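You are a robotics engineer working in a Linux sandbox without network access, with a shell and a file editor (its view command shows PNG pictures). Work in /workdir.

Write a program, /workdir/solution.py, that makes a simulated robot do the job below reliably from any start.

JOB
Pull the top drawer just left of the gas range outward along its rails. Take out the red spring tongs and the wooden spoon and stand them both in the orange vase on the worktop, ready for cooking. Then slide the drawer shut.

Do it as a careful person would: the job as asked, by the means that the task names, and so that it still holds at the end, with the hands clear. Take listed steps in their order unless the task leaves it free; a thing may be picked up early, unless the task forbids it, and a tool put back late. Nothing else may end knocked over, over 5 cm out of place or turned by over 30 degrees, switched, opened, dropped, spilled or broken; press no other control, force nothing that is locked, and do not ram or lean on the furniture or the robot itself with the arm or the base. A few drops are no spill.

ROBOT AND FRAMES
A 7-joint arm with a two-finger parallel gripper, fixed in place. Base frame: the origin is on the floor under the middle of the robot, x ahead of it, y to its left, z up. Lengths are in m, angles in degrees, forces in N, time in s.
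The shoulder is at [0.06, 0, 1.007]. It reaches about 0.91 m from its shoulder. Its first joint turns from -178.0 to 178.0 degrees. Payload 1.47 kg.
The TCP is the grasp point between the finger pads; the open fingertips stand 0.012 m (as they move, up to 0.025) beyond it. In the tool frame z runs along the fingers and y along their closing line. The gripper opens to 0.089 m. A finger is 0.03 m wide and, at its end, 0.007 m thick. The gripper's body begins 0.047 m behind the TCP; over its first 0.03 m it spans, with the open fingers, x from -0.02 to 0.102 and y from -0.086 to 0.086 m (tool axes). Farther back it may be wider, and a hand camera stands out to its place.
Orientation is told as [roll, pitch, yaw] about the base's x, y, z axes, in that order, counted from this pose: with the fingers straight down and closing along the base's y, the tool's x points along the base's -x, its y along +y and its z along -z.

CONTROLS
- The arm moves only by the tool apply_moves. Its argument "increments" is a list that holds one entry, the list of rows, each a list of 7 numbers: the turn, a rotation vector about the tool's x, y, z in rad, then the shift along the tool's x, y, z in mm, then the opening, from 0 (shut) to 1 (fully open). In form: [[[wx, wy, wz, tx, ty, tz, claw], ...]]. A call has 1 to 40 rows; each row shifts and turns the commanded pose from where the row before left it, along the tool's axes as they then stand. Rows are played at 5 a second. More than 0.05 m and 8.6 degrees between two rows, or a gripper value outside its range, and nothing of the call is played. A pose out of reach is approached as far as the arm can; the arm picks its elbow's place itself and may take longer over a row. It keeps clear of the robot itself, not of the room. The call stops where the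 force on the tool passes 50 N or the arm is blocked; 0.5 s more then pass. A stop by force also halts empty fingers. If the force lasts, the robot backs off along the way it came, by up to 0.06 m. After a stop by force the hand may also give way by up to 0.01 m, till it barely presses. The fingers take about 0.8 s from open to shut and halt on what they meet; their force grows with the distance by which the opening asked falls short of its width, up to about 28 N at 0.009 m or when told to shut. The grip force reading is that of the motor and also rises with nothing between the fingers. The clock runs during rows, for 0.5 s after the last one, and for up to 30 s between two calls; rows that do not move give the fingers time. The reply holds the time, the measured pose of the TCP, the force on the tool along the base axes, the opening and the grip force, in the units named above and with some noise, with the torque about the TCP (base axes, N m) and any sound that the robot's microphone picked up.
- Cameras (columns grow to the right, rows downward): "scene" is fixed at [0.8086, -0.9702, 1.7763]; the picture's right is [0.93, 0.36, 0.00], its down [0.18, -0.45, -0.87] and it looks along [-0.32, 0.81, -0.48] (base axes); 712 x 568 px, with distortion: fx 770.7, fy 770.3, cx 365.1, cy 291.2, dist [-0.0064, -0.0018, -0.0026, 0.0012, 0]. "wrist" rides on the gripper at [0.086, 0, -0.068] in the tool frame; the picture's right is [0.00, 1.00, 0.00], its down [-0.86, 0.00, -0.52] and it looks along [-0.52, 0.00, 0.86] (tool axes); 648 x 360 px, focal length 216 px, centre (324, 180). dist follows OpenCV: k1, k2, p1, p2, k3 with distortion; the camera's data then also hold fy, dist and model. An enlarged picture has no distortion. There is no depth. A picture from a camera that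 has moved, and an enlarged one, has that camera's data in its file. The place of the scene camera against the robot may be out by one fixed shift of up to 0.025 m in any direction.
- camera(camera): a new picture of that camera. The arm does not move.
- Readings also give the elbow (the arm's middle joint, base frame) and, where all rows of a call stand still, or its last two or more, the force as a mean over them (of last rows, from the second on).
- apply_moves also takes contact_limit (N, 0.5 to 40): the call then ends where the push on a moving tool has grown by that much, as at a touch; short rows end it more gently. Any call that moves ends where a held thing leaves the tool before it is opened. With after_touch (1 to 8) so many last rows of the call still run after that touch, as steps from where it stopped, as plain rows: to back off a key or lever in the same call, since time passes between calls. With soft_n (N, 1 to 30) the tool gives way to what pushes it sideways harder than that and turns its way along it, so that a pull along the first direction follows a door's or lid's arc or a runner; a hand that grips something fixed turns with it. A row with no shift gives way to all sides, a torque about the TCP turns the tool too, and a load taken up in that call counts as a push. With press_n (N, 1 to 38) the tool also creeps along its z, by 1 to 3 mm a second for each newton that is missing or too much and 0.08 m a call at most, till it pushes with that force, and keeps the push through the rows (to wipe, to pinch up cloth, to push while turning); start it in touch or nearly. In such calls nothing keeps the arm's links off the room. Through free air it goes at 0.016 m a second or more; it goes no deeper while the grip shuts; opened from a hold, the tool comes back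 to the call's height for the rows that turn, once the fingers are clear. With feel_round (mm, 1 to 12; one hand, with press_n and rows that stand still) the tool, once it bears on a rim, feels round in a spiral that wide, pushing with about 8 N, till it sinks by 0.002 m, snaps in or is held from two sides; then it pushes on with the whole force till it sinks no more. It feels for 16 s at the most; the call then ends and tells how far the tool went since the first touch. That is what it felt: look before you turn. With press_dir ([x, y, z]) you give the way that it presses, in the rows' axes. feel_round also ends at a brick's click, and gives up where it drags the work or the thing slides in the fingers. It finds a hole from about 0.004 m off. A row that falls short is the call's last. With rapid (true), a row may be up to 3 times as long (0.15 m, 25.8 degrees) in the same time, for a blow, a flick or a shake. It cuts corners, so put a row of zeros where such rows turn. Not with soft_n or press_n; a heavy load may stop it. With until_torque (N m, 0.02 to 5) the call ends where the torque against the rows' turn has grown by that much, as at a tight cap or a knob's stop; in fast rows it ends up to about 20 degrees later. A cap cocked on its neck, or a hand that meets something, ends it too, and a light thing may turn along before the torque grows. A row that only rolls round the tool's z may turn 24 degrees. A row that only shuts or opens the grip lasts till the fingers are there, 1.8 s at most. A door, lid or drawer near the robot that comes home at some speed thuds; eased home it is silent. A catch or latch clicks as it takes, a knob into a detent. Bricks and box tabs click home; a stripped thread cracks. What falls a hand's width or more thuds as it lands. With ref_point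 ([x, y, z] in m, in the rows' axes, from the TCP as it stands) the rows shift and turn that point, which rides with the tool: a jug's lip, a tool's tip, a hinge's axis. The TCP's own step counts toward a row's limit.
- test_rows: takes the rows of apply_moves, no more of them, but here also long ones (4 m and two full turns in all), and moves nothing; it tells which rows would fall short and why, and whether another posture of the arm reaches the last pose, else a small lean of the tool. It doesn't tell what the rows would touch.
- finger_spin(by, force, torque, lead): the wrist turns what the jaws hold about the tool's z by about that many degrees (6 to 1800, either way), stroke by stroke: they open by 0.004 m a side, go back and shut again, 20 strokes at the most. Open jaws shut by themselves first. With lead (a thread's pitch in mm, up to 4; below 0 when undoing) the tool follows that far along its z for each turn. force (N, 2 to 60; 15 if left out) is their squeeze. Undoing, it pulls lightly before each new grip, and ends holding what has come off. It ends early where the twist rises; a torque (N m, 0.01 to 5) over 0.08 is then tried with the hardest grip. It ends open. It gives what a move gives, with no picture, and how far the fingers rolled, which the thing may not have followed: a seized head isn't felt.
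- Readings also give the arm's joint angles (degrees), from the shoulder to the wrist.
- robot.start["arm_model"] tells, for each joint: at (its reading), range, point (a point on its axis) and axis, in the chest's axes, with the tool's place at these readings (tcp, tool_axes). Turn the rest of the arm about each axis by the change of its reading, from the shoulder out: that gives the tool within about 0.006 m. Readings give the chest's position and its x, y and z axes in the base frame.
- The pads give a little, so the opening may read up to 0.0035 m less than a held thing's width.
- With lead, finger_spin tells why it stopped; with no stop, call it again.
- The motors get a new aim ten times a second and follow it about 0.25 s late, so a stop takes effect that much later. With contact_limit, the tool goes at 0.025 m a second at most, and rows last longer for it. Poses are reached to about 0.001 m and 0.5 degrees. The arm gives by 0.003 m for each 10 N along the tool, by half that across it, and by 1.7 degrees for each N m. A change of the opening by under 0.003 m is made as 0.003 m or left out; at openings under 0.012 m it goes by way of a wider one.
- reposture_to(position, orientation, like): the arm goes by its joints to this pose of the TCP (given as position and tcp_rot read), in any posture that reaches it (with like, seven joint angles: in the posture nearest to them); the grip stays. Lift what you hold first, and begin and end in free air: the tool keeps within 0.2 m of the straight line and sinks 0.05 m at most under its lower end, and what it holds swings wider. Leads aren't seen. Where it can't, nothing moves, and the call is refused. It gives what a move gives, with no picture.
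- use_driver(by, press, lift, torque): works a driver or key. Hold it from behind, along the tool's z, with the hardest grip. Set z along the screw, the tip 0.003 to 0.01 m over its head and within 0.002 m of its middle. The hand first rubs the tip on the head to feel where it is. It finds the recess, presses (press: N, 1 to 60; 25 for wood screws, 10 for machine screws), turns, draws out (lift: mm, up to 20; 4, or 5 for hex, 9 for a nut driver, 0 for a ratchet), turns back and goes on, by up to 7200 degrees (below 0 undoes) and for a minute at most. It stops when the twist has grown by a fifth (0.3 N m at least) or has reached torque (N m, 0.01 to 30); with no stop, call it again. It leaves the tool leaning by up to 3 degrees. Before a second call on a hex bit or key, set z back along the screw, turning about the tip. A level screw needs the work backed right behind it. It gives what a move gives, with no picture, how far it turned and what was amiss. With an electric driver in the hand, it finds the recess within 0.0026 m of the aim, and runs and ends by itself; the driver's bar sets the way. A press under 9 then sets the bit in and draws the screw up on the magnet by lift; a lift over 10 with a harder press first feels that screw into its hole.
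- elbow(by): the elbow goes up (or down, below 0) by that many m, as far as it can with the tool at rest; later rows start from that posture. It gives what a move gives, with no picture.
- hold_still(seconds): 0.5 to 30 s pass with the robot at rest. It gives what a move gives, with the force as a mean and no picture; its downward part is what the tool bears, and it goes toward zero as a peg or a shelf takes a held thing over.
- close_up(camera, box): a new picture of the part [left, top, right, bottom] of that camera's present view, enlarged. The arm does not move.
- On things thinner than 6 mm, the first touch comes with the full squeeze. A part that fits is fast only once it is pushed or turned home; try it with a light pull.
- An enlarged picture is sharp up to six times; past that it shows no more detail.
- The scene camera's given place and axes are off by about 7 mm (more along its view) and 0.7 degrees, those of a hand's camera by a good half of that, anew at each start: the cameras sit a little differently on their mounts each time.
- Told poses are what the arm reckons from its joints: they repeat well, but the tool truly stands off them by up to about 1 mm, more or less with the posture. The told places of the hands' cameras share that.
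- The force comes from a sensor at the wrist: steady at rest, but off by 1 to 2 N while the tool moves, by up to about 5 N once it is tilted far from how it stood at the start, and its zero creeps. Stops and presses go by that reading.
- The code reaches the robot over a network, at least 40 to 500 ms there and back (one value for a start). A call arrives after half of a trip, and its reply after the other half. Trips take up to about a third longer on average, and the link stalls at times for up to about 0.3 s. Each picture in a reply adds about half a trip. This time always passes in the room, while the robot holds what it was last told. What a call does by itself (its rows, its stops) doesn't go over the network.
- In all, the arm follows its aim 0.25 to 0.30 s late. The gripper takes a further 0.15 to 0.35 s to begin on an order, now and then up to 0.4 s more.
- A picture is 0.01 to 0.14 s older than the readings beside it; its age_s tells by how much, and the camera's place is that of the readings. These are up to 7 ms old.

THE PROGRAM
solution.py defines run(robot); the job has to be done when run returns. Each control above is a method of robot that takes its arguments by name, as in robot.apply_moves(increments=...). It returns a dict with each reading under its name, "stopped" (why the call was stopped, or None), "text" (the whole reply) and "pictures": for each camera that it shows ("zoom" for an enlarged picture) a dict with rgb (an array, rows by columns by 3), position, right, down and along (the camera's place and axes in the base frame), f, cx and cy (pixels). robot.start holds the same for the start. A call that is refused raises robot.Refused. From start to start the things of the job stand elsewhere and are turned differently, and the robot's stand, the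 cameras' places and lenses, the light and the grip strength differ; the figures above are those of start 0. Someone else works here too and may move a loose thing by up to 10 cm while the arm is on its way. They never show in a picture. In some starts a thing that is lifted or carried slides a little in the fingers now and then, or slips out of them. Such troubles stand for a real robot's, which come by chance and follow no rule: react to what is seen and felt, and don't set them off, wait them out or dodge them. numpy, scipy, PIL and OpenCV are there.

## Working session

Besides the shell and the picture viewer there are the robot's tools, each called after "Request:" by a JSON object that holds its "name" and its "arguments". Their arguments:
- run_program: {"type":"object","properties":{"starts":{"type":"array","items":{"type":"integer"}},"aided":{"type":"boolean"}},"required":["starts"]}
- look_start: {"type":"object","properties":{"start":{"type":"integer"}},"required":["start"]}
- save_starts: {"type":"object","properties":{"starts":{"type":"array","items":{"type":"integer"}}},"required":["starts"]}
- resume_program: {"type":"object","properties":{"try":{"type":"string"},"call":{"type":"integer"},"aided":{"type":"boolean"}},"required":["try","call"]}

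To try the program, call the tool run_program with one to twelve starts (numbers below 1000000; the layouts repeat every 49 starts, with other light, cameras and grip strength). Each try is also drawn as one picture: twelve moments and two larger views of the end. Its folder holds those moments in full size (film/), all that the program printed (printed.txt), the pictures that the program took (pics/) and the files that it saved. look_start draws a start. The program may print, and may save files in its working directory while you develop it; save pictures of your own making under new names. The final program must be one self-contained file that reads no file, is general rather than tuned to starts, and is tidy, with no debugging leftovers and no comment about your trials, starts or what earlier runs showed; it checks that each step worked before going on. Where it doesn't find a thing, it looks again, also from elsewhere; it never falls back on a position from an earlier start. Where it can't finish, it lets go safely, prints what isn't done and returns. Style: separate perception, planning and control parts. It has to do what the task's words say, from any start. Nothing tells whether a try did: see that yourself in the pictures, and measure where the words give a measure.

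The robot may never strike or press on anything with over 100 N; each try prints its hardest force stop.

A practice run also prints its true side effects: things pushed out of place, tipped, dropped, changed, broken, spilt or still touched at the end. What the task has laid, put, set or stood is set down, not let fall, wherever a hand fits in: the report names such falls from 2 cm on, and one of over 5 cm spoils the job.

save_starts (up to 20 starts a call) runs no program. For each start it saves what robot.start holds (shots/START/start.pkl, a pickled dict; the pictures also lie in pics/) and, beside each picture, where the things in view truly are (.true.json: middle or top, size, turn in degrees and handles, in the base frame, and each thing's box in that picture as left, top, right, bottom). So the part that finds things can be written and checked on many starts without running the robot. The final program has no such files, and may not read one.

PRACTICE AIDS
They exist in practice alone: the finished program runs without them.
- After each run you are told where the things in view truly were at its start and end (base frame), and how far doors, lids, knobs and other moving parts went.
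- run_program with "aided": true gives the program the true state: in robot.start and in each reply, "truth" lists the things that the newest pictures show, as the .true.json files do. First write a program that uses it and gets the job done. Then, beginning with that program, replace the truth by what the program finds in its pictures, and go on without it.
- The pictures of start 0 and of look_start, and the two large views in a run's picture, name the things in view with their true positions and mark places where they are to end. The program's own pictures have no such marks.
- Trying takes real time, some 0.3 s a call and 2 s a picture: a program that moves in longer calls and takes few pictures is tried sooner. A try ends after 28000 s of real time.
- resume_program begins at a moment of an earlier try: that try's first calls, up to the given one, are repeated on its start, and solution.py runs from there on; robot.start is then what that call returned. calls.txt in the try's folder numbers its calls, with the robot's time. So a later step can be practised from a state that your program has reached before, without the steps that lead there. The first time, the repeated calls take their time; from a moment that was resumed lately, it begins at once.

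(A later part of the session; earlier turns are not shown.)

```bash
cd /workdir && cat src/47_utensil_plans.py
```

```text
# ======================================================================
# Planning: the utensils
# ======================================================================

FINGERTIP_GAP = 0.001
PLAIN_COST = 7.0
HOVER_STEP = 3


class Grip(NamedTuple):
    """The tool's pose in a lying utensil's frame, and the utensil's pose in the tool's frame once it is held."""
    tool: Pose
    held: Pose
    opening: float
    width: float
    firm: bool
    cost: float

    def loaded_shape(self, kind):
        return np.vstack([hand_shape(self.width), self.held.place(kind.shape)])


class Move(NamedTuple):
    """Taking a utensil up and putting it down.

    With no place to be laid, it is stood in the vase; with no way to carry it, it is dragged.
    """
    grip: Grip
    pick: Visit
    carry: list
    put: Visit
    laid: Thing


def holds(kind, place):
    """Where the jaws can close at this place along a utensil: offset, angle, opening, width and firmness.

    The pads lie flat on one arm of the tongs, but meet both arms together only with their edges.
    """
    if kind is SPOON:
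        return [(0.0, 0.0, 0.026, 0.012, True)] if place < 0.21 else []
    spread = tongs_spread(place)
    if spread < 0.013:
        return [(0.0, 0.0, 2 * spread + 0.02, 0.018, False)]
    return [(side * spread, side * TONGS_SPLAY, min(0.006 + spread, 0.024), 0.005, True) for side in (-1, 1)]


def utensil_grips(kind, places):
    """Grips from above: tilted along the utensil, rolled about it, and with the camera on either side."""
    grips = []
    for place, tilt, side, roll in product(places, np.radians([0, -10, 10, -20, 20, -30, 30, -42, 42]), (-1, 1),
                                           np.radians([0, -12, 12, -24, 24])):
        for offset, angle, opening, width, firm in holds(kind, place):
            upright = tool_axes([-np.sin(tilt), 0, -np.cos(tilt)], [side, 0, 0])
            square, axes = turn(angle * UP) @ upright, turn(angle * UP) @ turn([roll, 0, 0]) @ upright
            corners = np.array([(x, y * (span / 2 + 0.007), fingertip_reach(span))
                                for x in (-0.015, 0.015) for y in (-1, 1) for span in (opening, width)]) @ axes.T
            depth = max(FINGERTIP_GAP - kind.rest - corners[:, 2].min(), 0.003) / -axes[2, 2]
            bite = (fingertip_reach(width) - depth) * np.cos(tilt) + 0.015 * abs(np.sin(tilt))
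            if bite > 0.003:
                contact, lever = np.array([place, offset, 0]), abs(place - kind.balance)
                cost = (0.06 * tilt ** 2 / kind.rest + 4 * abs(roll) + 5 * lever + 30 * max(lever - 0.08, 0)
                        + 300 * max(0.006 - bite, 0) + 2 * (not firm))
                grips.append(Grip(Pose(contact - depth * axes[:, 2], axes),
                                  Pose(contact - depth * square[:, 2], square).inverse(), opening, width, firm, cost))
    return sorted(grips, key=lambda grip: grip.cost)


def way_up(motion, thing, tool, shape, loaded):
    """A clear way from a grip on a lying utensil into free air, with its cost, or None.

    The tool rises a little, may then draw forward or aside and raise the near end, and climbs out.
    """
    kitchen = motion.kitchen
    ends = thing.ends
    far_end = ends[np.argmax(ends @ kitchen.u)]
    inward = -np.sign(kitchen.frame.to_local(tool.p)[1]) * kitchen.v
    choices = np.array(list(product((0.035, 0.016), (0, 0.03, 0.06, 0.09, 0.12, 0.16), (0, 0.025),
                                    np.radians((0, 18, 36) if loaded else (0,)), (0, 0.45, 1.0))))
    plainness = choices @ [-10, 3, 8, 1.0, 0.3] + 0.35
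    rising, drawing, climbing = (np.clip((np.arange(13) - first) / count, 0, 1)[:, None]
                                 for first, count in ((0, 2), (2, 4), (6, 6)))
    top = WORKTOP_Z + (0.06 if loaded else 0.0)
    ignore = (thing.kind.name, thing.support)
    start_gap = min(motion.path_gap([tool], shape, ignore=ignore), 0.008)
    best = None
    for batch in np.array_split(np.argsort(plainness), len(choices) // 12):
        if best and best[1] < plainness[batch[0]]:
            break
        rise, forward, aside, pitch, slant = choices[batch].T[..., None, None]
        turns = turn((drawing * pitch * kitchen.v).reshape(-1, 3)).reshape(len(batch), -1, 3, 3)
        climb = np.maximum(top - thing.level - rise, 0.06) * (1 if loaded else 0.7)
        p = (far_end + turns @ (tool.p - far_end) + rising * rise * UP
             + drawing * (aside * inward - forward * kitchen.u) + climbing * climb * (UP - slant * kitchen.u))
        R = turns @ tool.R
        gaps = motion.hand_gaps(p.reshape(-1, 3), R.reshape(-1, 3, 3), shape, ignore=ignore).reshape(len(batch), -1)
        needs = np.minimum(start_gap - 0.002 + 0.0015 * np.maximum(np.arange(13) - 3, 0), 0.007)
        needs[-1] = 0.02
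        costs = plainness[batch] + 80 * np.maximum(0.02 - gaps[:, 4:].min(1), 0) + 1e3 * (gaps < needs).any(1)
        k = int(np.argmin(costs))
        if costs[k] < (best[1] if best else 1e3):
            best = [Pose(*pose) for pose in zip(p[k], R[k])], costs[k]
    return best


def grip_gap(motion, thing, grip):
    """Clearance of the open hand at a grip, or a negative number if it cannot get there."""
    kitchen, tool = motion.kitchen, thing.pose.carry(grip.tool)
    if not motion.arm.may_reach(tool):
        return -1.0
    shape = hand_shape(grip.opening)
    points = tool.to_base(shape[:, :3])
    lowest = (points[:, 2] - shape[:, 3]).min() - thing.level
    own = (sphere_gaps(points, thing.spheres[:, :3], thing.spheres[:, 3]) - shape[:, 3]).min()
    if lowest < -0.002 or own < 0.001 or (points[shape[:, 2] < -0.03, 2] < thing.level + 0.03).any():
        return -1.0
    return (kitchen.gaps(points[None], ignore=(thing.kind.name, thing.support)) - shape[:, 3]).min()


def ground_visits(motion, thing, grip, taking):
    """Ways to take a lying utensil up, or to lay it down, with this grip."""
    gap = grip_gap(motion, thing, grip)
    if gap < 0.003:
        return []
    tool, empty, loaded = thing.pose.carry(grip.tool), hand_shape(grip.opening), grip.loaded_shape(thing.kind)
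    empty_way = way_up(motion, thing, tool, empty, False)
    loaded_way = empty_way and way_up(motion, thing, tool, loaded, True)
    if not loaded_way:
        return []
    cost = 120 * max(0.012 - gap, 0) + empty_way[1] + loaded_way[1]
    if taking:
        return motion.visits([empty_way[0][::-1]], [loaded_way[0]], empty, loaded, [cost], 24)
    return motion.visits([loaded_way[0][::-1]], [empty_way[0]], loaded, empty, [cost], 24)


def standing_ways(facing, slant, rooms):
    """For each room, a utensil's positions and axes from beside the vase's mouth, thin end first, to its floor.

    A room is three points: where the thin end enters the neck, where the utensil passes the neck in the end,
    and where it stands. The utensil enters along the slant.
    """
    entry, neck, foot = np.moveaxis(rooms, 1, 0)[:, :, None]
    hover = (VASE_TOP_Z + 0.025 - VASE_NECK_Z) / slant[2]
    backs, heights, shares = np.array([(0.09, hover, 0), (0.06, hover, 0), (0.03, hover, 0), (0, hover, 0), (0, 0.025, 0),
                                       (0, -0.01, 0), (0, 0, 0.3), (0, 0, 0.55), (0, 0, 0.8), (0, 0, 1)]).T[..., None]
    through = entry + shares ** 2 * (neck - entry)
    axis = unit(slant + np.minimum(1.6 * shares, 1) * (unit(through - foot) - slant))
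    back = unit(axis * (axis @ facing)[..., None] - facing)
    reach = heights - shares * np.linalg.norm(through - foot, axis=-1, keepdims=True)
    return through + reach * axis - backs * facing, np.stack([axis, np.cross(back, axis), back], -1)


def rooms_in_vase(kitchen, kind, facing):
    """The best rooms, each with its cost, for a utensil to lean toward the hand, away from it or to either side."""
    neck, floor = (np.array([*kitchen.vase[:2], z]) for z in (VASE_NECK_Z, VASE_FLOOR_Z))
    if kind is TONGS:
        return [(np.array([neck, neck + 0.003 * facing, floor - 0.015 * facing]), 0.0)]

    def ring(radius, count):
        return [radius * turn(angle * UP) @ facing for angle in np.arange(count) * 2 * np.pi / count]

    rooms = np.array(list(product([0 * UP, *ring(0.011, 6)], ring(0.016, 8), ring(0.026, 12)))) + [neck, neck, floor]
    lean = (rooms[:, 1] - rooms[:, 2]) @ np.column_stack([facing, np.cross(UP, facing)])
    costs = 25 * np.linalg.norm(rooms[:, 0] - neck, axis=1) + 10 * np.linalg.norm(rooms[:, 0] - rooms[:, 1], axis=1)
    others = np.vstack([kitchen.snags] + [thing.spheres for thing in kitchen.standing.values()])
    if len(others):
        fingers = hand_shape(0.026)[hand_shape(0.026)[:, 2] > -0.03]
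        shape = np.vstack([kind.shape, Pose(np.array([0.195, 0, 0.019]), FINGERS_DOWN).place(fingers)])
        p, R = standing_ways(facing, UP, rooms)
        points = shape[:, :3] @ np.swapaxes(R, -1, -2)[:, 2:] + p[:, 2:, None]
        gaps = sphere_gaps(points, others[:, :3], others[:, 3]) - shape[:, 3]
        low = shape[:, 0] < 0.04
        costs += 250 * np.maximum(0.009 - gaps[..., low].min((1, 2)), 0) + 120 * np.maximum(0.008 - gaps.min((1, 2)), 0)
    quarters = np.round(np.arctan2(lean[:, 1], lean[:, 0]) / (np.pi / 2)) % 4
    best = [np.argmin(np.where(quarters == quarter, costs, np.inf)) for quarter in range(4)]
    return [(rooms[k], costs[k]) for k in best]


def vase_rooms(motion, kind):
    """The directions in which the hand may face the vase, each with a room in it and the cost of both."""
    outward = unit((motion.kitchen.vase - motion.arm.shoulder) * [1, 1, 0])
    return [(facing, room, cost + 0.3 * swing ** 2)
            for swing, facing in ((swing, turn(swing * UP) @ outward) for swing in np.radians(np.arange(-100, 101, 20)))
            for room, cost in rooms_in_vase(motion.kitchen, kind, facing)]


def vase_visits(motion, kind, grip, rooms):
    """Ways to stand a held utensil in the vase, beside what stands there already and in the scene camera's sight."""
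    kitchen = motion.kitchen
    hand, opened, loaded = hand_shape(grip.width), hand_shape(grip.opening), grip.loaded_shape(kind)
    toward = -unit(unit((kitchen.vase - motion.arm.shoulder) * [1, 1, 0]) + kitchen.u)
    tool, standing = grip.held.inverse(), tuple(kitchen.standing)
    options = []
    for (facing, room, cost), lean in product(rooms, (0.0, 0.25, 0.5)):
        poses = [Pose(*pose) for pose in zip(*(part[0] for part in standing_ways(facing, unit(UP + lean * toward), room[None])))]
        way = [pose.carry(tool) for pose in poses]
        clear = way[-1].shifted(0.03 * poses[-1].R[:, 2])
        away = [way[-1]] + [clear.shifted(back * (0.3 * UP - facing)) for back in (0, 0.03, 0.06, 0.085)]
        gap = min(motion.path_gap(way, hand, ignore=standing), motion.path_gap(away, opened, ignore=standing),
                  motion.path_gap(way, loaded, ignore=("vase", "worktop", *standing)) - 0.01,
                  motion.path_gap(way[:HOVER_STEP + 1], loaded, ignore=standing) + 0.002)
        if gap < 0.003:
            continue
        nudge = min(motion.path_gap(way + away[:2], hand), motion.path_gap(way[:HOVER_STEP + 1], loaded))
        if nudge > -0.004:
            options.append((cost + 100 * max(0.012 - min(gap, nudge), 0) + 1.5 * lean, way, away))
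    costs, ways_in, ways_out = zip(*sorted(options, key=lambda option: option[0])[:30]) if options else ((), (), ())
    visits = motion.visits(ways_in, ways_out, loaded, opened, costs, 6) if options else []
    if not visits:
        return []
    watched = kitchen.vase + np.arange(0.03, 0.3, 0.04)[:, None] * UP
    hidden = motion.hidden_share(np.array([visit.postures[HOVER_STEP] for visit in visits]), hand, watched)
    return sorted((visit._replace(cost=visit.cost + 1.5 * share) for visit, share in zip(visits, hidden)),
                  key=lambda visit: visit.cost)


def exposure(motion, way, kind, grip):
    """How far a carried utensil travels where neither the drawer nor the worktop would catch it."""
    kitchen = motion.kitchen
    q = np.concatenate([np.linspace(first, second, 8) for first, second in zip(way, way[1:])])
    p, R = motion.arm.tool_at(q)
    u, v, z = kitchen.frame.to_local(p + R @ grip.held.to_base([kind.balance, 0, 0])).T
    caught = (u > 0.1 - kitchen.pull) & (v > -0.16) & (v < np.where(u > 0.03, 0.3, 0.16)) & (z < 1.35)
    return (np.linalg.norm(np.diff([u, v, z]), axis=0) * ~caught[1:]).sum()


def best_move(motion, now, kind, choices, laid=None):
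    """The cheapest of (grip, picks, puts) between which a clear way exists, or None."""
    pairs = [(grip.cost + pick.cost + put.cost + 0.6 * np.linalg.norm(pick.last - put.first)
              + 0.1 * np.linalg.norm(pick.first - now), grip, pick, put)
             for grip, picks, puts in choices for pick in picks[:12] for put in puts[:40]]
    best = None
    for cost, grip, pick, put in sorted(pairs, key=lambda pair: pair[0])[:10]:
        if best and best[0] < cost:
            break
        carry = motion.route(pick.last, put.first, grip.loaded_shape(kind))
        if carry:
            detour = np.linalg.norm(np.diff(carry, axis=0), axis=1).sum() - np.linalg.norm(pick.last - put.first)
            cost += 0.6 * detour + 4 * exposure(motion, carry, kind, grip)
            if not best or cost < best[0]:
                best = cost, Move(grip, pick, carry, put, laid)
    return best


def lying_gap(kitchen, thing):
    spheres = thing.spheres
    return (kitchen.gaps(spheres[None, :, :3], ignore=(thing.kind.name, thing.support)) - spheres[:, 3]).min()


def places_in_front(kitchen, thing):
    """Places at the drawer's front to which a utensil can be dragged along its floor, the freest first."""
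    if thing.support != "floor":
        return []
    straight = kitchen.angle + np.pi * (thing.pose.R[:, 0] @ kitchen.u < 0)
    middle = thing.ends.mean(0)
    places = []
    for aside in (0, -0.015, 0.015, -0.03, 0.03, 0.045):
        v = kitchen.frame.to_local(middle)[1] + aside
        goal = kitchen.at(TRAY_U + 0.02 + thing.kind.length / 2 - kitchen.pull, v, middle[2])
        laid = Thing.lying(thing.kind, goal, straight, thing.level)
        gaps = [lying_gap(kitchen, Thing(thing.kind, pose)) for pose in between(thing.pose, laid.pose, 5)]
        gain = (middle - goal) @ kitchen.u + (abs(v - aside) > 0.11) * (abs(v - aside) - abs(v))
        if gain > 0.028 and min(gaps) > min(lying_gap(kitchen, thing), 0.006) - 0.002:
            places.append((4 * abs(aside) + 12 * max(abs(v) - 0.07, 0) + 40 * max(0.025 - gaps[-1], 0), laid))
    return sorted(places, key=lambda place: place[0])


def drag_move(motion, thing, grip, laid):
    """The cost and the move that drag a utensil along the drawer's floor, or None."""
    gap = min(grip_gap(motion, thing, grip), grip_gap(motion, laid, grip))
    if gap < 0.003:
        return None
    shape = hand_shape(grip.opening)
    first, last = thing.pose.carry(grip.tool), laid.pose.carry(grip.tool)
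    drag = [first, *between(first, last, 7)]
    coming, going = way_up(motion, thing, first, shape, False), way_up(motion, laid, last, shape, False)
    if not (coming and going) or motion.path_gap(drag, shape, ignore=(thing.kind.name, "floor")) < 0.003:
        return None
    cost = 120 * max(0.012 - gap, 0) + coming[1] + going[1] + grip.cost
    visits = motion.visits([coming[0][::-1]], [drag + going[0]], shape, shape, [cost], 24)
    if not visits:
        return None
    return visits[0].cost, Move(grip, visits[0]._replace(way_out=drag), None, visits[0]._replace(way_out=going[0]), laid)


def places_on_worktop(motion, thing):
    """Free places on the worktop to lay a utensil, the handiest first."""
    kitchen, kind = motion.kitchen, thing.kind
    along = thing.pose.R[:, 0]
    places = []
    for u, v, angle in product((0.05, 0.09, 0.13, 0.19, 0.25), np.arange(-0.15, 0.26, 0.05), np.arange(12) * np.pi / 6):
        laid = Thing.lying(kind, kitchen.at(u, v, 0), kitchen.angle + angle, WORKTOP_Z)
        foot, head = kitchen.frame.to_local(laid.ends)[:, 0]
        gap = lying_gap(kitchen, laid)
        if gap > 0.025 and head > 0.045 and foot > (-0.05 if kind is SPOON else 0.03):
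            reach = np.linalg.norm(laid.ends.mean(0) - motion.arm.shoulder)
            places.append((8 * max(reach - 0.5, 0) + 0.4 * (1 - along @ laid.pose.R[:, 0]) + 25 * max(0.07 - gap, 0)
                           + 15 * max(0.03 - foot, 0), laid))
    return sorted(places, key=lambda place: place[0])


class UtensilPlanner:
    """Plans how one utensil gets into the vase: at once, or after it is laid where it can be gripped better."""

    def __init__(self, motion, kind):
        self.motion, self.kind = motion, kind
        self.standing_grips = utensil_grips(kind, (0.19, 0.20) if kind is SPOON else (0.195, 0.215, 0.25))
        self.dragging_grips = utensil_grips(kind, np.arange(0.015, 0.26, 0.02))
        self.laying_grips = [grip for grip in self.dragging_grips if grip.firm]
        self.rooms, self.stands = [], {}

    def _stands(self, grip):
        key = tuple(np.round([*grip.held.p, *grip.held.R[:, 0]], 2))
        if key not in self.stands:
            self.stands[key] = vase_visits(self.motion, self.kind, grip, self.rooms)
        return self.stands[key]

    def _picks(self, thing, grips):
        """The grips that can take the utensil as it lies, each with its ways to do so."""
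        for grip in grips:
            picks = ground_visits(self.motion, thing, grip, True)
            if picks:
                yield grip, picks

    def _standing_choices(self, thing, enough, grips):
        choices = ((grip, picks, self._stands(grip)) for grip, picks in self._picks(thing, grips))
        return list(islice((choice for choice in choices if choice[2]), enough))

    def direct(self, now, thing):
        """The cost and the move that stand the utensil in the vase, or None."""
        return best_move(self.motion, now, self.kind, self._standing_choices(thing, 10, self.standing_grips))

    def _standing_cost(self, laid):
        """Roughly what it costs to stand the utensil in the vase once it lies at this place."""
        plain = [grip for grip in self.standing_grips if abs(grip.tool.R[1, 2]) < 0.1 and grip.cost < 3]
        return min((grip.cost + picks[0].cost + stands[0].cost
                    for grip, picks, stands in self._standing_choices(laid, 2, plain)), default=np.inf)

    def drag(self, thing):
        """The cost and the move that drag the utensil to the drawer's front, or None."""
        for _, laid in places_in_front(self.motion.kitchen, thing)[:2]:
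            moves = filter(None, (drag_move(self.motion, thing, grip, laid) for grip in self.dragging_grips))
            move = min(islice(moves, 5), key=lambda move: move[0], default=None)
            if move:
                return move
        return None

    def relay(self, now, thing):
        """The cost and the move that lay the utensil on the worktop for a fresh grip, or None."""
        takes = list(islice(self._picks(thing, self.laying_grips), 6))
        if not takes:
            return None
        moves = []
        for cost, laid in places_on_worktop(self.motion, thing):
            if all(grip_gap(self.motion, laid, grip) < 0.003 for grip, _ in takes):
                continue
            cost += self._standing_cost(laid)
            if cost == np.inf:
                continue
            choices = [(grip, picks, ground_visits(self.motion, laid, grip, False)) for grip, picks in takes]
            move = best_move(self.motion, now, self.kind, choices, laid)
            if move:
                moves.append((cost + move[0], move[1]))
                if len(moves) == 3:
                    break
        return min(moves, key=lambda move: move[0], default=None)

    def shun(self, grip):
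        """Makes a grip that has failed less likely to be chosen again."""
        for grips in (self.standing_grips, self.dragging_grips, self.laying_grips):
            grips[:] = sorted((other._replace(cost=other.cost + 2) if other.tool is grip.tool else other for other in grips),
                              key=lambda other: other.cost)

    def next_move(self, now, thing):
        """The plainest sure move: into the vase, else forward in the drawer, else onto the worktop."""
        self.rooms, self.stands = vase_rooms(self.motion, self.kind), {}
        direct = self.direct(now, thing)
        if direct and direct[0] < PLAIN_COST:
            return direct[1]
        drag = self.drag(thing)
        if drag and not (direct and direct[0] < drag[0] + 2):
            return drag[1]
        relay = self.relay(now, thing) if thing.support == "floor" or not direct else None
        return min(filter(None, (direct, relay)), key=lambda option: option[0], default=(0, None))[1]


def stand_held(motion, now, kind, grip):
    """The move that stands a utensil in the vase which is in the hand already, or None."""
    stands = vase_visits(motion, kind, grip, vase_rooms(motion, kind))
    move = best_move(motion, now, kind, [(grip, [Visit(now[None], [], [], 0)], stands)])
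    return move and move[1]


def lay_held(motion, now, thing, grip):
    """The move that lays a utensil on the worktop which is in the hand already, or None."""
    tips = grip.tool.place(hand_shape(grip.opening))
    rise = max(-thing.kind.rest - (tips[:, 2] - tips[:, 3]).min(), 0)
    for _, place in places_on_worktop(motion, thing)[:60]:
        laid = Thing(thing.kind, place.pose.shifted(rise * UP))
        move = best_move(motion, now, thing.kind,
                         [(grip, [Visit(now[None], [], [], 0)], ground_visits(motion, laid, grip, False))], laid)
        if move:
            return move[1]
    return None
```

```bash
cd /workdir && cat src/40_motion.py src/42_views.py src/45_drawer_plans.py src/60_control.py
```

```text
# ======================================================================
# Planning: clear postures and ways
# ======================================================================

ARM_CLEARANCE = 0.012
JOINT_MARGIN = np.radians(7)


class Visit(NamedTuple):
    """The tool's way from free air to a place and away again, with the arm's postures along both."""
    postures: np.ndarray
    way_in: list
    way_out: list
    cost: float

    @property
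    def first(self):
        return self.postures[0]

    @property
    def last(self):
        return self.postures[-1]


class Motion:
    """Finds postures and ways that keep the arm, the hand and its load clear of everything."""

    def __init__(self, arm, kitchen, scene_camera):
        self.arm, self.kitchen, self.scene_camera = arm, kitchen, scene_camera
        self.random = np.random.default_rng(0)

    def hand_gaps(self, p, R, shape, pull=None, ignore=()):
        """Clearance of a shape that rides with the tool, for each of the tool's poses."""
        points = shape[:, :3] @ R.transpose(0, 2, 1) + p[:, None]
        return (self.kitchen.gaps(points, pull, ignore) - shape[:, 3]).min(1)

    def path_gap(self, path, shape, pull=None, ignore=()):
        return self.hand_gaps(*stacked(path), shape, pull, ignore).min()

    def arm_gaps(self, q, shape, pull=None):
        """Clearance of the links from the room, and of the links and the hand from the robot itself."""
        arm = self.arm
        centres, p, R = arm.shape_at(q)
        link, radii = arm.link_of, arm.radii
        hand = shape[:, :3] @ R.transpose(0, 2, 1) + p[:, None]
        moving = link >= 2
        room = (self.kitchen.gaps(centres[:, moving], pull) - radii[moving]).min(1)
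        points = np.concatenate([centres[:, moving], hand], 1)
        sizes = np.concatenate([radii[moving], shape[:, 3]])
        stand = np.minimum(box_gaps(points, STAND_BOXES), sphere_gaps(points, MAST[:, :3], MAST[:, 3]))
        gaps = [room, (stand - sizes).min(1)]
        for outer, inner in ((link >= 3, link == 0), (link >= 5, link <= 2)):
            gaps.append((sphere_gaps(centres[:, outer], centres[:, inner], radii[inner]) - radii[outer]).min(1))
        gaps.append((sphere_gaps(hand, centres[:, link <= 4], radii[link <= 4]) - shape[:, 3]).min(1))
        gaps.append((sphere_gaps(hand, centres[:, link == 5], radii[link == 5]) - shape[:, 3]).min(1) + 0.02)
        return np.min(gaps, 0)

    def postures(self, p, R, count):
        """Several postures for each of the poses, with the index of the pose that each one reaches."""
        index = np.repeat(np.arange(len(p)), count)
        wrist = p - 0.25 * R[:, :, 2] - self.arm.shoulder
        seeds = self.random.uniform(-1, 1, (len(index), 7)) * [1.5, 0.8, 1.5, 0.5, 2.6, 1.2, 2.4]
        seeds += [0, 0, 0, 1.9, 0, 0.7, 0]
        seeds[:, 0] += np.arctan2(wrist[:, 1], wrist[:, 0])[index]
        seeds = np.clip(seeds, *self.arm.limits.T)
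        q, arrived = self.arm.solve(p[index], R[index], seeds, 25, JOINT_MARGIN * 1.5)
        return q[arrived], index[arrived]

    def follow(self, q, p, R, shape, pull=None, margin=JOINT_MARGIN):
        """Postures along tool paths, and each step's clearance (negative where the arm cannot follow)."""
        postures, kept = self.arm.track(p, R, q)
        kept = np.logical_and.accumulate(kept & (self.arm.margin(postures) > margin), 1)
        gaps = np.full(kept.shape, -1.0)
        if kept.any():
            pulls = None if pull is None else np.broadcast_to(pull, kept.shape)[kept]
            gaps[kept] = self.arm_gaps(postures[kept], shape, pulls)
        return postures, gaps

    def can_follow(self, q, path, shape):
        """Whether the arm, from the posture that it truly has, can take the tool along the path."""
        p, R = stacked([subdivide([self.arm.pose_at(q), *path])])
        return self.follow(q[None], p, R, shape, margin=JOINT_MARGIN / 4)[1].min() > ARM_CLEARANCE / 3

    def hidden_share(self, q, shape, points):
        """For each posture, how many of the points the robot hides from the scene camera."""
        centres, p, R = self.arm.shape_at(q)
        centres = np.concatenate([centres, shape[:, :3] @ R.transpose(0, 2, 1) + p[:, None]], 1) - self.scene_camera
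        radii, rays = np.concatenate([self.arm.radii, shape[:, 3]]), points - self.scene_camera
        along = centres @ unit(rays).T
        blocked = (centres ** 2).sum(-1, keepdims=True) - along ** 2 < radii[:, None] ** 2
        return (blocked & (along < np.linalg.norm(rays, axis=1))).any(1).mean(-1)

    def options(self, paths, shape, pull=None, count=16):
        """Ways for the arm to follow tool paths of equal length: path index, postures and clearances."""
        p, R = stacked(paths)
        q, index = self.postures(p[:, 0], R[:, 0], count)
        if len(q) == 0:
            return index, np.zeros((0, p.shape[1], 7)), np.zeros((0, p.shape[1]))
        pulls = None if pull is None else np.broadcast_to(pull, p.shape[:2])[index]
        return (index, *self.follow(q, p[index], R[index], shape, pulls))

    def strain(self, postures, gaps):
        """A cost for tight clearances, joints near their limits and fast swings along a path."""
        swing = np.abs(np.diff(postures, axis=1, prepend=postures[:, :1])).max((1, 2))
        return (40 * np.maximum(0.045 - gaps.min(1), 0)
                + 3 * np.maximum(0.45 - self.arm.margin(postures).min(1), 0)
                + 4 * np.maximum(swing - 0.2, 0)
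                + 0.5 * np.maximum(np.abs(postures[..., 1]).max(1) - 1.0, 0))

    def visits(self, ways_in, ways_out, shape_in, shape_out, costs, count):
        """The cheapest ways for the arm to come in along a path and leave along its partner."""
        index, postures, gaps = self.options(ways_in, shape_in, count=count)
        good = gaps.min(1, initial=1) > ARM_CLEARANCE
        if not good.any():
            return []
        index, postures, gaps = index[good], postures[good], gaps[good]
        p, R = stacked(ways_out)
        leaving, leaving_gaps = self.follow(postures[:, -1], p[index], R[index], shape_out)
        postures = np.concatenate([postures, leaving], 1)
        total = np.asarray(costs)[index] + self.strain(postures, np.concatenate([gaps, leaving_gaps], 1))
        return [Visit(postures[k], ways_in[index[k]], ways_out[index[k]], total[k])
                for k in np.argsort(total) if leaving_gaps[k].min() > ARM_CLEARANCE]

    def free(self, q, shape, clearance):
        """Whether each posture is clear enough to pass through."""
        p, R = self.arm.tool_at(q)
        return (self.hand_gaps(p, R, shape) > clearance) & (self.arm_gaps(q, shape) > ARM_CLEARANCE)

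    def route(self, start, goal, shape, clearance=0.02):
        """Corner postures of a clear way through the joints, or None."""
        ends = np.array([start, goal])
        end_gaps = self.hand_gaps(*self.arm.tool_at(ends), shape)
        end_arm_gaps = self.arm_gaps(ends, shape)

        def clear(first, second):
            q = np.linspace(first, second, int(np.abs(second - first).max() / 0.04) + 2)
            slack = 0.04 * np.abs(q[:, None] - ends).max(2) - 0.002
            hand_needs = np.minimum(clearance, (end_gaps + slack).min(1))
            arm_needs = np.minimum(ARM_CLEARANCE + 0.008, (end_arm_gaps + slack).min(1))
            for part in (slice(2, None, 5), slice(None)):
                if len(q[part]) and not (
                        (self.hand_gaps(*self.arm.tool_at(q[part]), shape) > hand_needs[part]).all()
                        and (self.arm_gaps(q[part], shape) > arm_needs[part]).all()):
                    return False
            return True

        if clear(start, goal):
            return [start, goal]
        corners = self._grow_trees(start, goal, shape, clearance, clear)
        if corners is None:
            return None
        for _ in range(25):
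            i, j = sorted(self.random.choice(len(corners) - 1, 2, replace=len(corners) < 3))
            first = corners[i] + self.random.random() * (corners[i + 1] - corners[i])
            second = corners[j] + self.random.random() * (corners[j + 1] - corners[j])
            if i < j and clear(first, second):
                corners = corners[:i + 1] + [first, second] + corners[j + 1:]
        way = [0]
        while way[-1] < len(corners) - 1:
            way.append(next(j for j in range(len(corners) - 1, way[-1], -1)
                            if j == way[-1] + 1 or clear(corners[way[-1]], corners[j])))
        return [corners[i] for i in way]

    def _grow_trees(self, start, goal, shape, clearance, clear):
        """Joins two postures by growing a tree of clear moves from each."""
        low, high = (self.arm.limits + [JOINT_MARGIN, -JOINT_MARGIN]).T
        shares = self.random.random((900, 1))
        spread = np.linspace(0.25, 1.2, 900)[:, None]
        samples = np.clip(start + shares * (goal - start) + spread * self.random.normal(size=(900, 7)), low, high)
        samples = samples[self.free(samples, shape, clearance) & (self.arm.tool_at(samples)[0][:, 2] > 0.8)]
        trees = [[[start]], [[goal]]]
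        for number, sample in enumerate(samples[:250]):
            side = number % 2
            branch = min(trees[side], key=lambda way: np.linalg.norm(way[-1] - sample))
            reach = sample - branch[-1]
            node = branch[-1] + reach * min(1, 0.8 / np.abs(reach).max())
            if not clear(branch[-1], node):
                continue
            trees[side].append(branch + [node])
            other = min(trees[1 - side], key=lambda way: np.linalg.norm(way[-1] - node))
            if clear(node, other[-1]):
                way = branch + [node] + other[::-1]
                return way[::-1] if side else way
        return None


def plan_view(motion, now, eyes, points, width):
    """A way to a posture in which the hand camera shows the points from one of the places, or None."""
    shape, aim_axes = hand_shape(width), tool_axes([-0.36, 0, 1], [1, 0, 0])
    poses, costs = [], []
    for rank, eye in enumerate(eyes):
        sight = tool_axes(points.mean(0) - eye, [1, 0.01, 0.02])
        for roll in np.radians(np.arange(0, 360, 30)):
            axes = sight @ turn(roll * UP) @ aim_axes.T
            pose = Pose(eye - axes @ CAMERA_PLACE, axes)
            if motion.path_gap([pose], shape) > 0.03:
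                poses.append([pose])
                costs.append(8 * (1 - shown_share(pose, points, width)) + 0.1 * rank)
    if not poses:
        return None
    index, postures, gaps = motion.options(poses, shape, count=8)
    if len(index) == 0:
        return None
    costs = (np.array(costs)[index] + motion.strain(postures, gaps)
             + 0.25 * np.linalg.norm(postures[:, 0] - now, axis=1))
    for k in [k for k in np.argsort(costs) if gaps[k, 0] > ARM_CLEARANCE + 0.008][:4]:
        way = motion.route(now, postures[k, 0], shape)
        if way:
            return way
    return None


# A lookout is a list of places for the hand camera and a list of points for it to show, in the kitchen's axes.

def corner_lookouts(kitchen):
    """Over the worktop's corner by the range, with the vase in sight."""
    points = [(0, -0.2, WORKTOP_Z), (0, 0.25, WORKTOP_Z), (0.35, -0.2, WORKTOP_Z), (0, 0, WORKTOP_Z),
              kitchen.frame.to_local(kitchen.vase + 0.08 * UP)]
    return [([(u + back, v + aside, z + rise) for back in (0, -0.04) for rise in (0, 0.05) for aside in (0, -0.07, 0.07)], points)
            for u, v, z in ((0.09, 0, 1.27), (0.09, -0.05, 1.24), (0.07, 0.06, 1.22), (0.1, 0, 1.3))]


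def drawer_lookouts(kitchen):
    """Over the open drawer, then from its front under the worktop, then from its sides."""
    front = FRONT_U[0] - kitchen.pull
    whole = list(product((front + 0.035, 0.03), (-0.16, 0, 0.16), [TRAY_FLOOR_Z])) + [(front, 0, FRONT_TOP_Z)]
    deep = list(product((-0.05, 0.2), (-0.16, 0, 0.16), [TRAY_FLOOR_Z]))
    return [([(front / 2 - 0.02, v, z) for z in (1.04, 1.09) for v in (0, -0.04, 0.04)], whole),
            ([(max(front, -0.18), v, z) for z in (0.95, 0.98, 1.02) for v in (0, -0.05, 0.05)], deep),
            *(([(front / 2, side * v, z) for z in (1.04, 1.09) for v in (0.1, 0.06)], whole) for side in (-1, 1))]


def worktop_lookouts(kitchen, expected):
    """Over the place where a utensil is expected, if any, then over each part of the worktop."""
    middles = [kitchen.frame.to_local(expected.ends.mean(0))[:2]] if expected else []
    return [([(u - back, v, z) for back in (0, 0.08, 0.16) for z in (1.22, 1.28)],
             list(product((u - 0.15, u, u + 0.15), (v - 0.15, v, v + 0.15), [WORKTOP_Z])))
            for u, v in middles + [(0.15, -0.05), (0.15, 0.2), (0.35, 0.05)]]


def vase_lookouts(kitchen, shoulder):
    """Beside the vase, toward the robot and to either side of that."""
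    vase, toward = kitchen.frame.to_local(kitchen.vase), unit((shoulder - kitchen.vase) * [1, 1, 0]) @ kitchen.frame.R
    points = [vase + (0, 0, height) for height in (0.05, 0.17, 0.24, 0.3)]
    return [([vase + turn(np.radians(bearing + aside) * UP) @ toward * distance + 0.3 * UP
              for distance in (0.26, 0.32) for aside in (0, -15, 15)], points) for bearing in (0, -40, 40)]


# ======================================================================
# Planning: the drawer
# ======================================================================

BAR_OPENING = 0.036
FRONT_OPENING = 0.046


class Slide(NamedTuple):
    """A grip on the drawer, the posture to approach it from and how far it slides the drawer."""
    posture: np.ndarray
    grip: Pose
    opening: float
    goal: float


def widest_pull(kitchen, spare):
    """How far the drawer can come out before it nears the robot's stand."""
    pulls = np.arange(0, DRAWER_TRAVEL, 0.002)
    board = [(FRONT_U[0], v, 0.73) for v in np.linspace(-FRONT_HALF, FRONT_HALF, 107)]
    bar = [(-BAR_RADIUS, v, BAR_Z) for v in np.linspace(-BAR_HALF, BAR_HALF, 20)]
    points = kitchen.frame.to_base(board + bar) - pulls[:, None, None] * kitchen.u
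    column = np.linalg.norm(points[..., :2] - ARM_COLUMN[:2], axis=-1) - ARM_COLUMN[2]
    gaps = np.minimum(box_gaps(points, STAND_BOXES), column).min(1)
    return pulls[np.logical_and.accumulate(gaps > spare)].max(initial=0)


def bar_grips(kitchen):
    """Grips on the handle of the shut drawer: tilted over the bar, square to it or at a slant."""
    grips = []
    for tilt, side in product(np.radians([42, 55, 70]), (-1, 1)):
        square = tool_axes(np.sin(tilt) * kitchen.u - np.cos(tilt) * UP, side * kitchen.v)
        for slant, along in ((0, -0.025), (0, 0.025), (20, 0), (-20, 0), (-40, 0)):
            place = kitchen.at(0, along, BAR_Z) - (0.009 if slant == 0 else 0.010) * square[:, 2]
            grips.append(Pose(place, square @ turn([0, np.radians(slant), 0])))
    return grips


def front_grips(kitchen):
    """Grips from above on the front board of the shut drawer."""
    return [Pose(kitchen.at(np.mean(FRONT_U), along, FRONT_TOP_Z - 0.002),
                 tool_axes(np.sin(lean) * kitchen.v - np.cos(lean) * UP, side * kitchen.v))
            for along in np.linspace(-0.16, 0.16, 5) for side in (-1, 1) for lean in np.radians([-25, 0, 25])]


def plan_slide(motion, now, grips, opening, goal, touched):
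    """Among the grips, the one that slides the drawer farthest toward the goal, or None."""
    kitchen, shape = motion.kitchen, hand_shape(opening)
    start = kitchen.pull
    pulls = np.linspace(start, goal, int(np.ceil(abs(goal - start) / 0.02)) + 1)
    backs = [0.07, 0.045, 0.02]
    all_pulls = np.concatenate([np.full(len(backs), start), pulls])
    paths = [[grip.shifted(-start * kitchen.u).backed(back) for back in backs]
             + [grip.shifted(-pull * kitchen.u) for pull in pulls] for grip in grips]
    index, postures, gaps = motion.options(paths, shape, all_pulls)
    hand = np.array([motion.hand_gaps(*stacked(path), shape, all_pulls, touched) for path in paths])
    good = np.logical_and.accumulate((gaps > ARM_CLEARANCE) & (hand[index] > 0.001), 1)
    best = None
    for last in range(len(all_pulls) - 1, len(backs), -1):
        chosen = np.flatnonzero(good[:, last])
        if len(chosen) == 0:
            continue
        leaving = [[paths[i][last].backed(back) for back in backs[::-1]] for i in index[chosen]]
        out, out_gaps = motion.follow(postures[chosen, last], *stacked(leaving), shape, all_pulls[last])
        costs = (motion.strain(np.concatenate([postures[chosen, :last + 1], out], 1),
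                               np.concatenate([gaps[chosen, :last + 1], out_gaps], 1))
                 + 0.1 * np.linalg.norm(postures[chosen, 0] - now, axis=1)
                 + 12 * abs(all_pulls[last] - goal) + 1e3 * (out_gaps.min(1) < ARM_CLEARANCE))
        k = int(np.argmin(costs))
        if costs[k] < 1e3 and (best is None or costs[k] < best[0]):
            best = costs[k], Slide(postures[chosen[k], 0], paths[index[chosen[k]]][len(backs)], opening, all_pulls[last])


# ======================================================================
# Control: the hand and the cameras
# ======================================================================

class Hand:
    """Moves the robot and keeps its latest readings."""

    def __init__(self, robot):
        self.robot, self.arm = robot, Arm(robot.start)
        self._note(robot.start)
        self.claw = float(np.clip(self.width / FULL_OPENING, 0, 1))

    def _note(self, reply):
        turned = Rotation.from_euler("xyz", reply["tcp_rot"], degrees=True).as_matrix()
        self.pose = Pose(np.array(reply["position"], float), turned @ FINGERS_DOWN)
        self.q = np.radians(reply["joint angles"])
        self.width = round(float(reply["grip_width"]), 4)
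        self.stopped = reply["stopped"]
        return not self.stopped

    def _play(self, rows, **options):
        return all(self._note(self.robot.apply_moves(increments=[rows[first:first + 40]], **options))
                   for first in range(0, len(rows), 40))

    @property
    def holding(self):
        return self.claw == 0 and self.width > 0.002

    def glide(self, poses, step=0.03, **options):
        """Straight moves of the tool through the poses; False if they were stopped or fell short."""
        path = subdivide([self.pose, *poses], step, 7.0)
        rows = [[*map(float, first.R.T @ turn_between(first.R, second.R)),
                 *map(float, 1000 * first.to_local(second.p)), self.claw]
                for first, second in zip(path, path[1:])]
        if self._play(rows, **options) and np.linalg.norm(self.pose.p - path[-1].p) > 0.012:
            self.stopped = "the arm fell short"
        return not self.stopped

    def shift(self, shift, **options):
        return self.glide([self.pose.shifted(shift)], **options)

    def set_width(self, width):
        self.claw = float(np.clip(width / FULL_OPENING, 0, 1))
        return self._play([[0.0] * 6 + [self.claw]])

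    def rest(self, seconds):
        self._note(self.robot.hold_still(seconds=seconds))

    def swing(self, corners):
        """Moves by the joints through the corner postures, in hops that stay near a straight line."""
        return all(self._hop(first, second) for first, second in zip(corners, corners[1:]))

    def _hop(self, first, second, depth=0):
        places = self.arm.tool_at(np.linspace(first, second, 11))[0]
        bulge = np.linalg.norm(places - np.linspace(places[0], places[-1], 11), axis=1).max()
        sink = min(places[0, 2], places[-1, 2]) - places[:, 2].min()
        if bulge < 0.08 and sink < 0.025 and np.abs(second - first).max() < 1.6:
            goal = self.arm.pose_at(second)
            with warnings.catch_warnings():
                warnings.simplefilter("ignore")
                angles = Rotation.from_matrix(goal.R @ FINGERS_DOWN).as_euler("xyz", degrees=True)
            try:
                return self._note(self.robot.reposture_to(
                    position=goal.p.tolist(), orientation=angles.tolist(), like=np.degrees(second).tolist()))
            except self.robot.Refused as refusal:
                self.stopped = str(refusal)
                if depth >= 3:
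                    return False
        middle = (first + second) / 2
        return self._hop(first, middle, depth + 1) and self._hop(middle, second, depth + 1)


class Cameras:
    """Takes pictures, with each camera put where it truly is and the robot's own body marked in them."""

    def __init__(self, robot, hand):
        self.robot, self.hand = robot, hand
        self.wrist_error, self.scene_offset = np.zeros(4), np.zeros(3)
        self.finger_views = []
        self.told_scene = View(robot.start["pictures"]["scene"])

    def _picture(self, camera):
        return self.robot.camera(camera=camera)["pictures"][camera]

    def _links(self):
        arm = self.hand.arm
        return np.column_stack([arm.shape_at(self.hand.q[None])[0][0], arm.radii])

    def calibrate_wrist(self):
        """Measures how the hand camera sits on its mount; False while the fingers have not shown clearly."""
        self.finger_views.append(View(self._picture("wrist"), self.hand.pose, self.hand.width))
        self.wrist_error, clarity = hand_camera_error(self.finger_views)
        return clarity >= 30

    def wrist(self):
        view = View(self._picture("wrist"), self.hand.pose, self.hand.width)
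        view.correct(self.wrist_error)
        view.cover_hand()
        view.cover_spheres(np.vstack([self._links()[self.hand.arm.link_of < 5], MAST]))
        return view

    def scene(self, vase=None):
        """The scene camera's view; with the vase's place, a close-up of that and the space above it."""
        if vase is None:
            view = View(self._picture("scene"))
        else:
            middle, depth = self.told_scene.project(vase + 0.18 * UP - self.scene_offset)
            reach = 0.3 * self.told_scene.focal / depth
            box = np.clip([middle - reach, middle + reach], 0, self.told_scene.size)
            view = View(self.robot.close_up(camera="scene", box=[int(edge) for edge in box.ravel()])["pictures"]["zoom"])
        view.camera = view.camera.shifted(self.scene_offset)
        view.cover_spheres(np.vstack([self._links(), self.hand.pose.place(hand_shape(self.hand.width)), MAST]))
        return view
```

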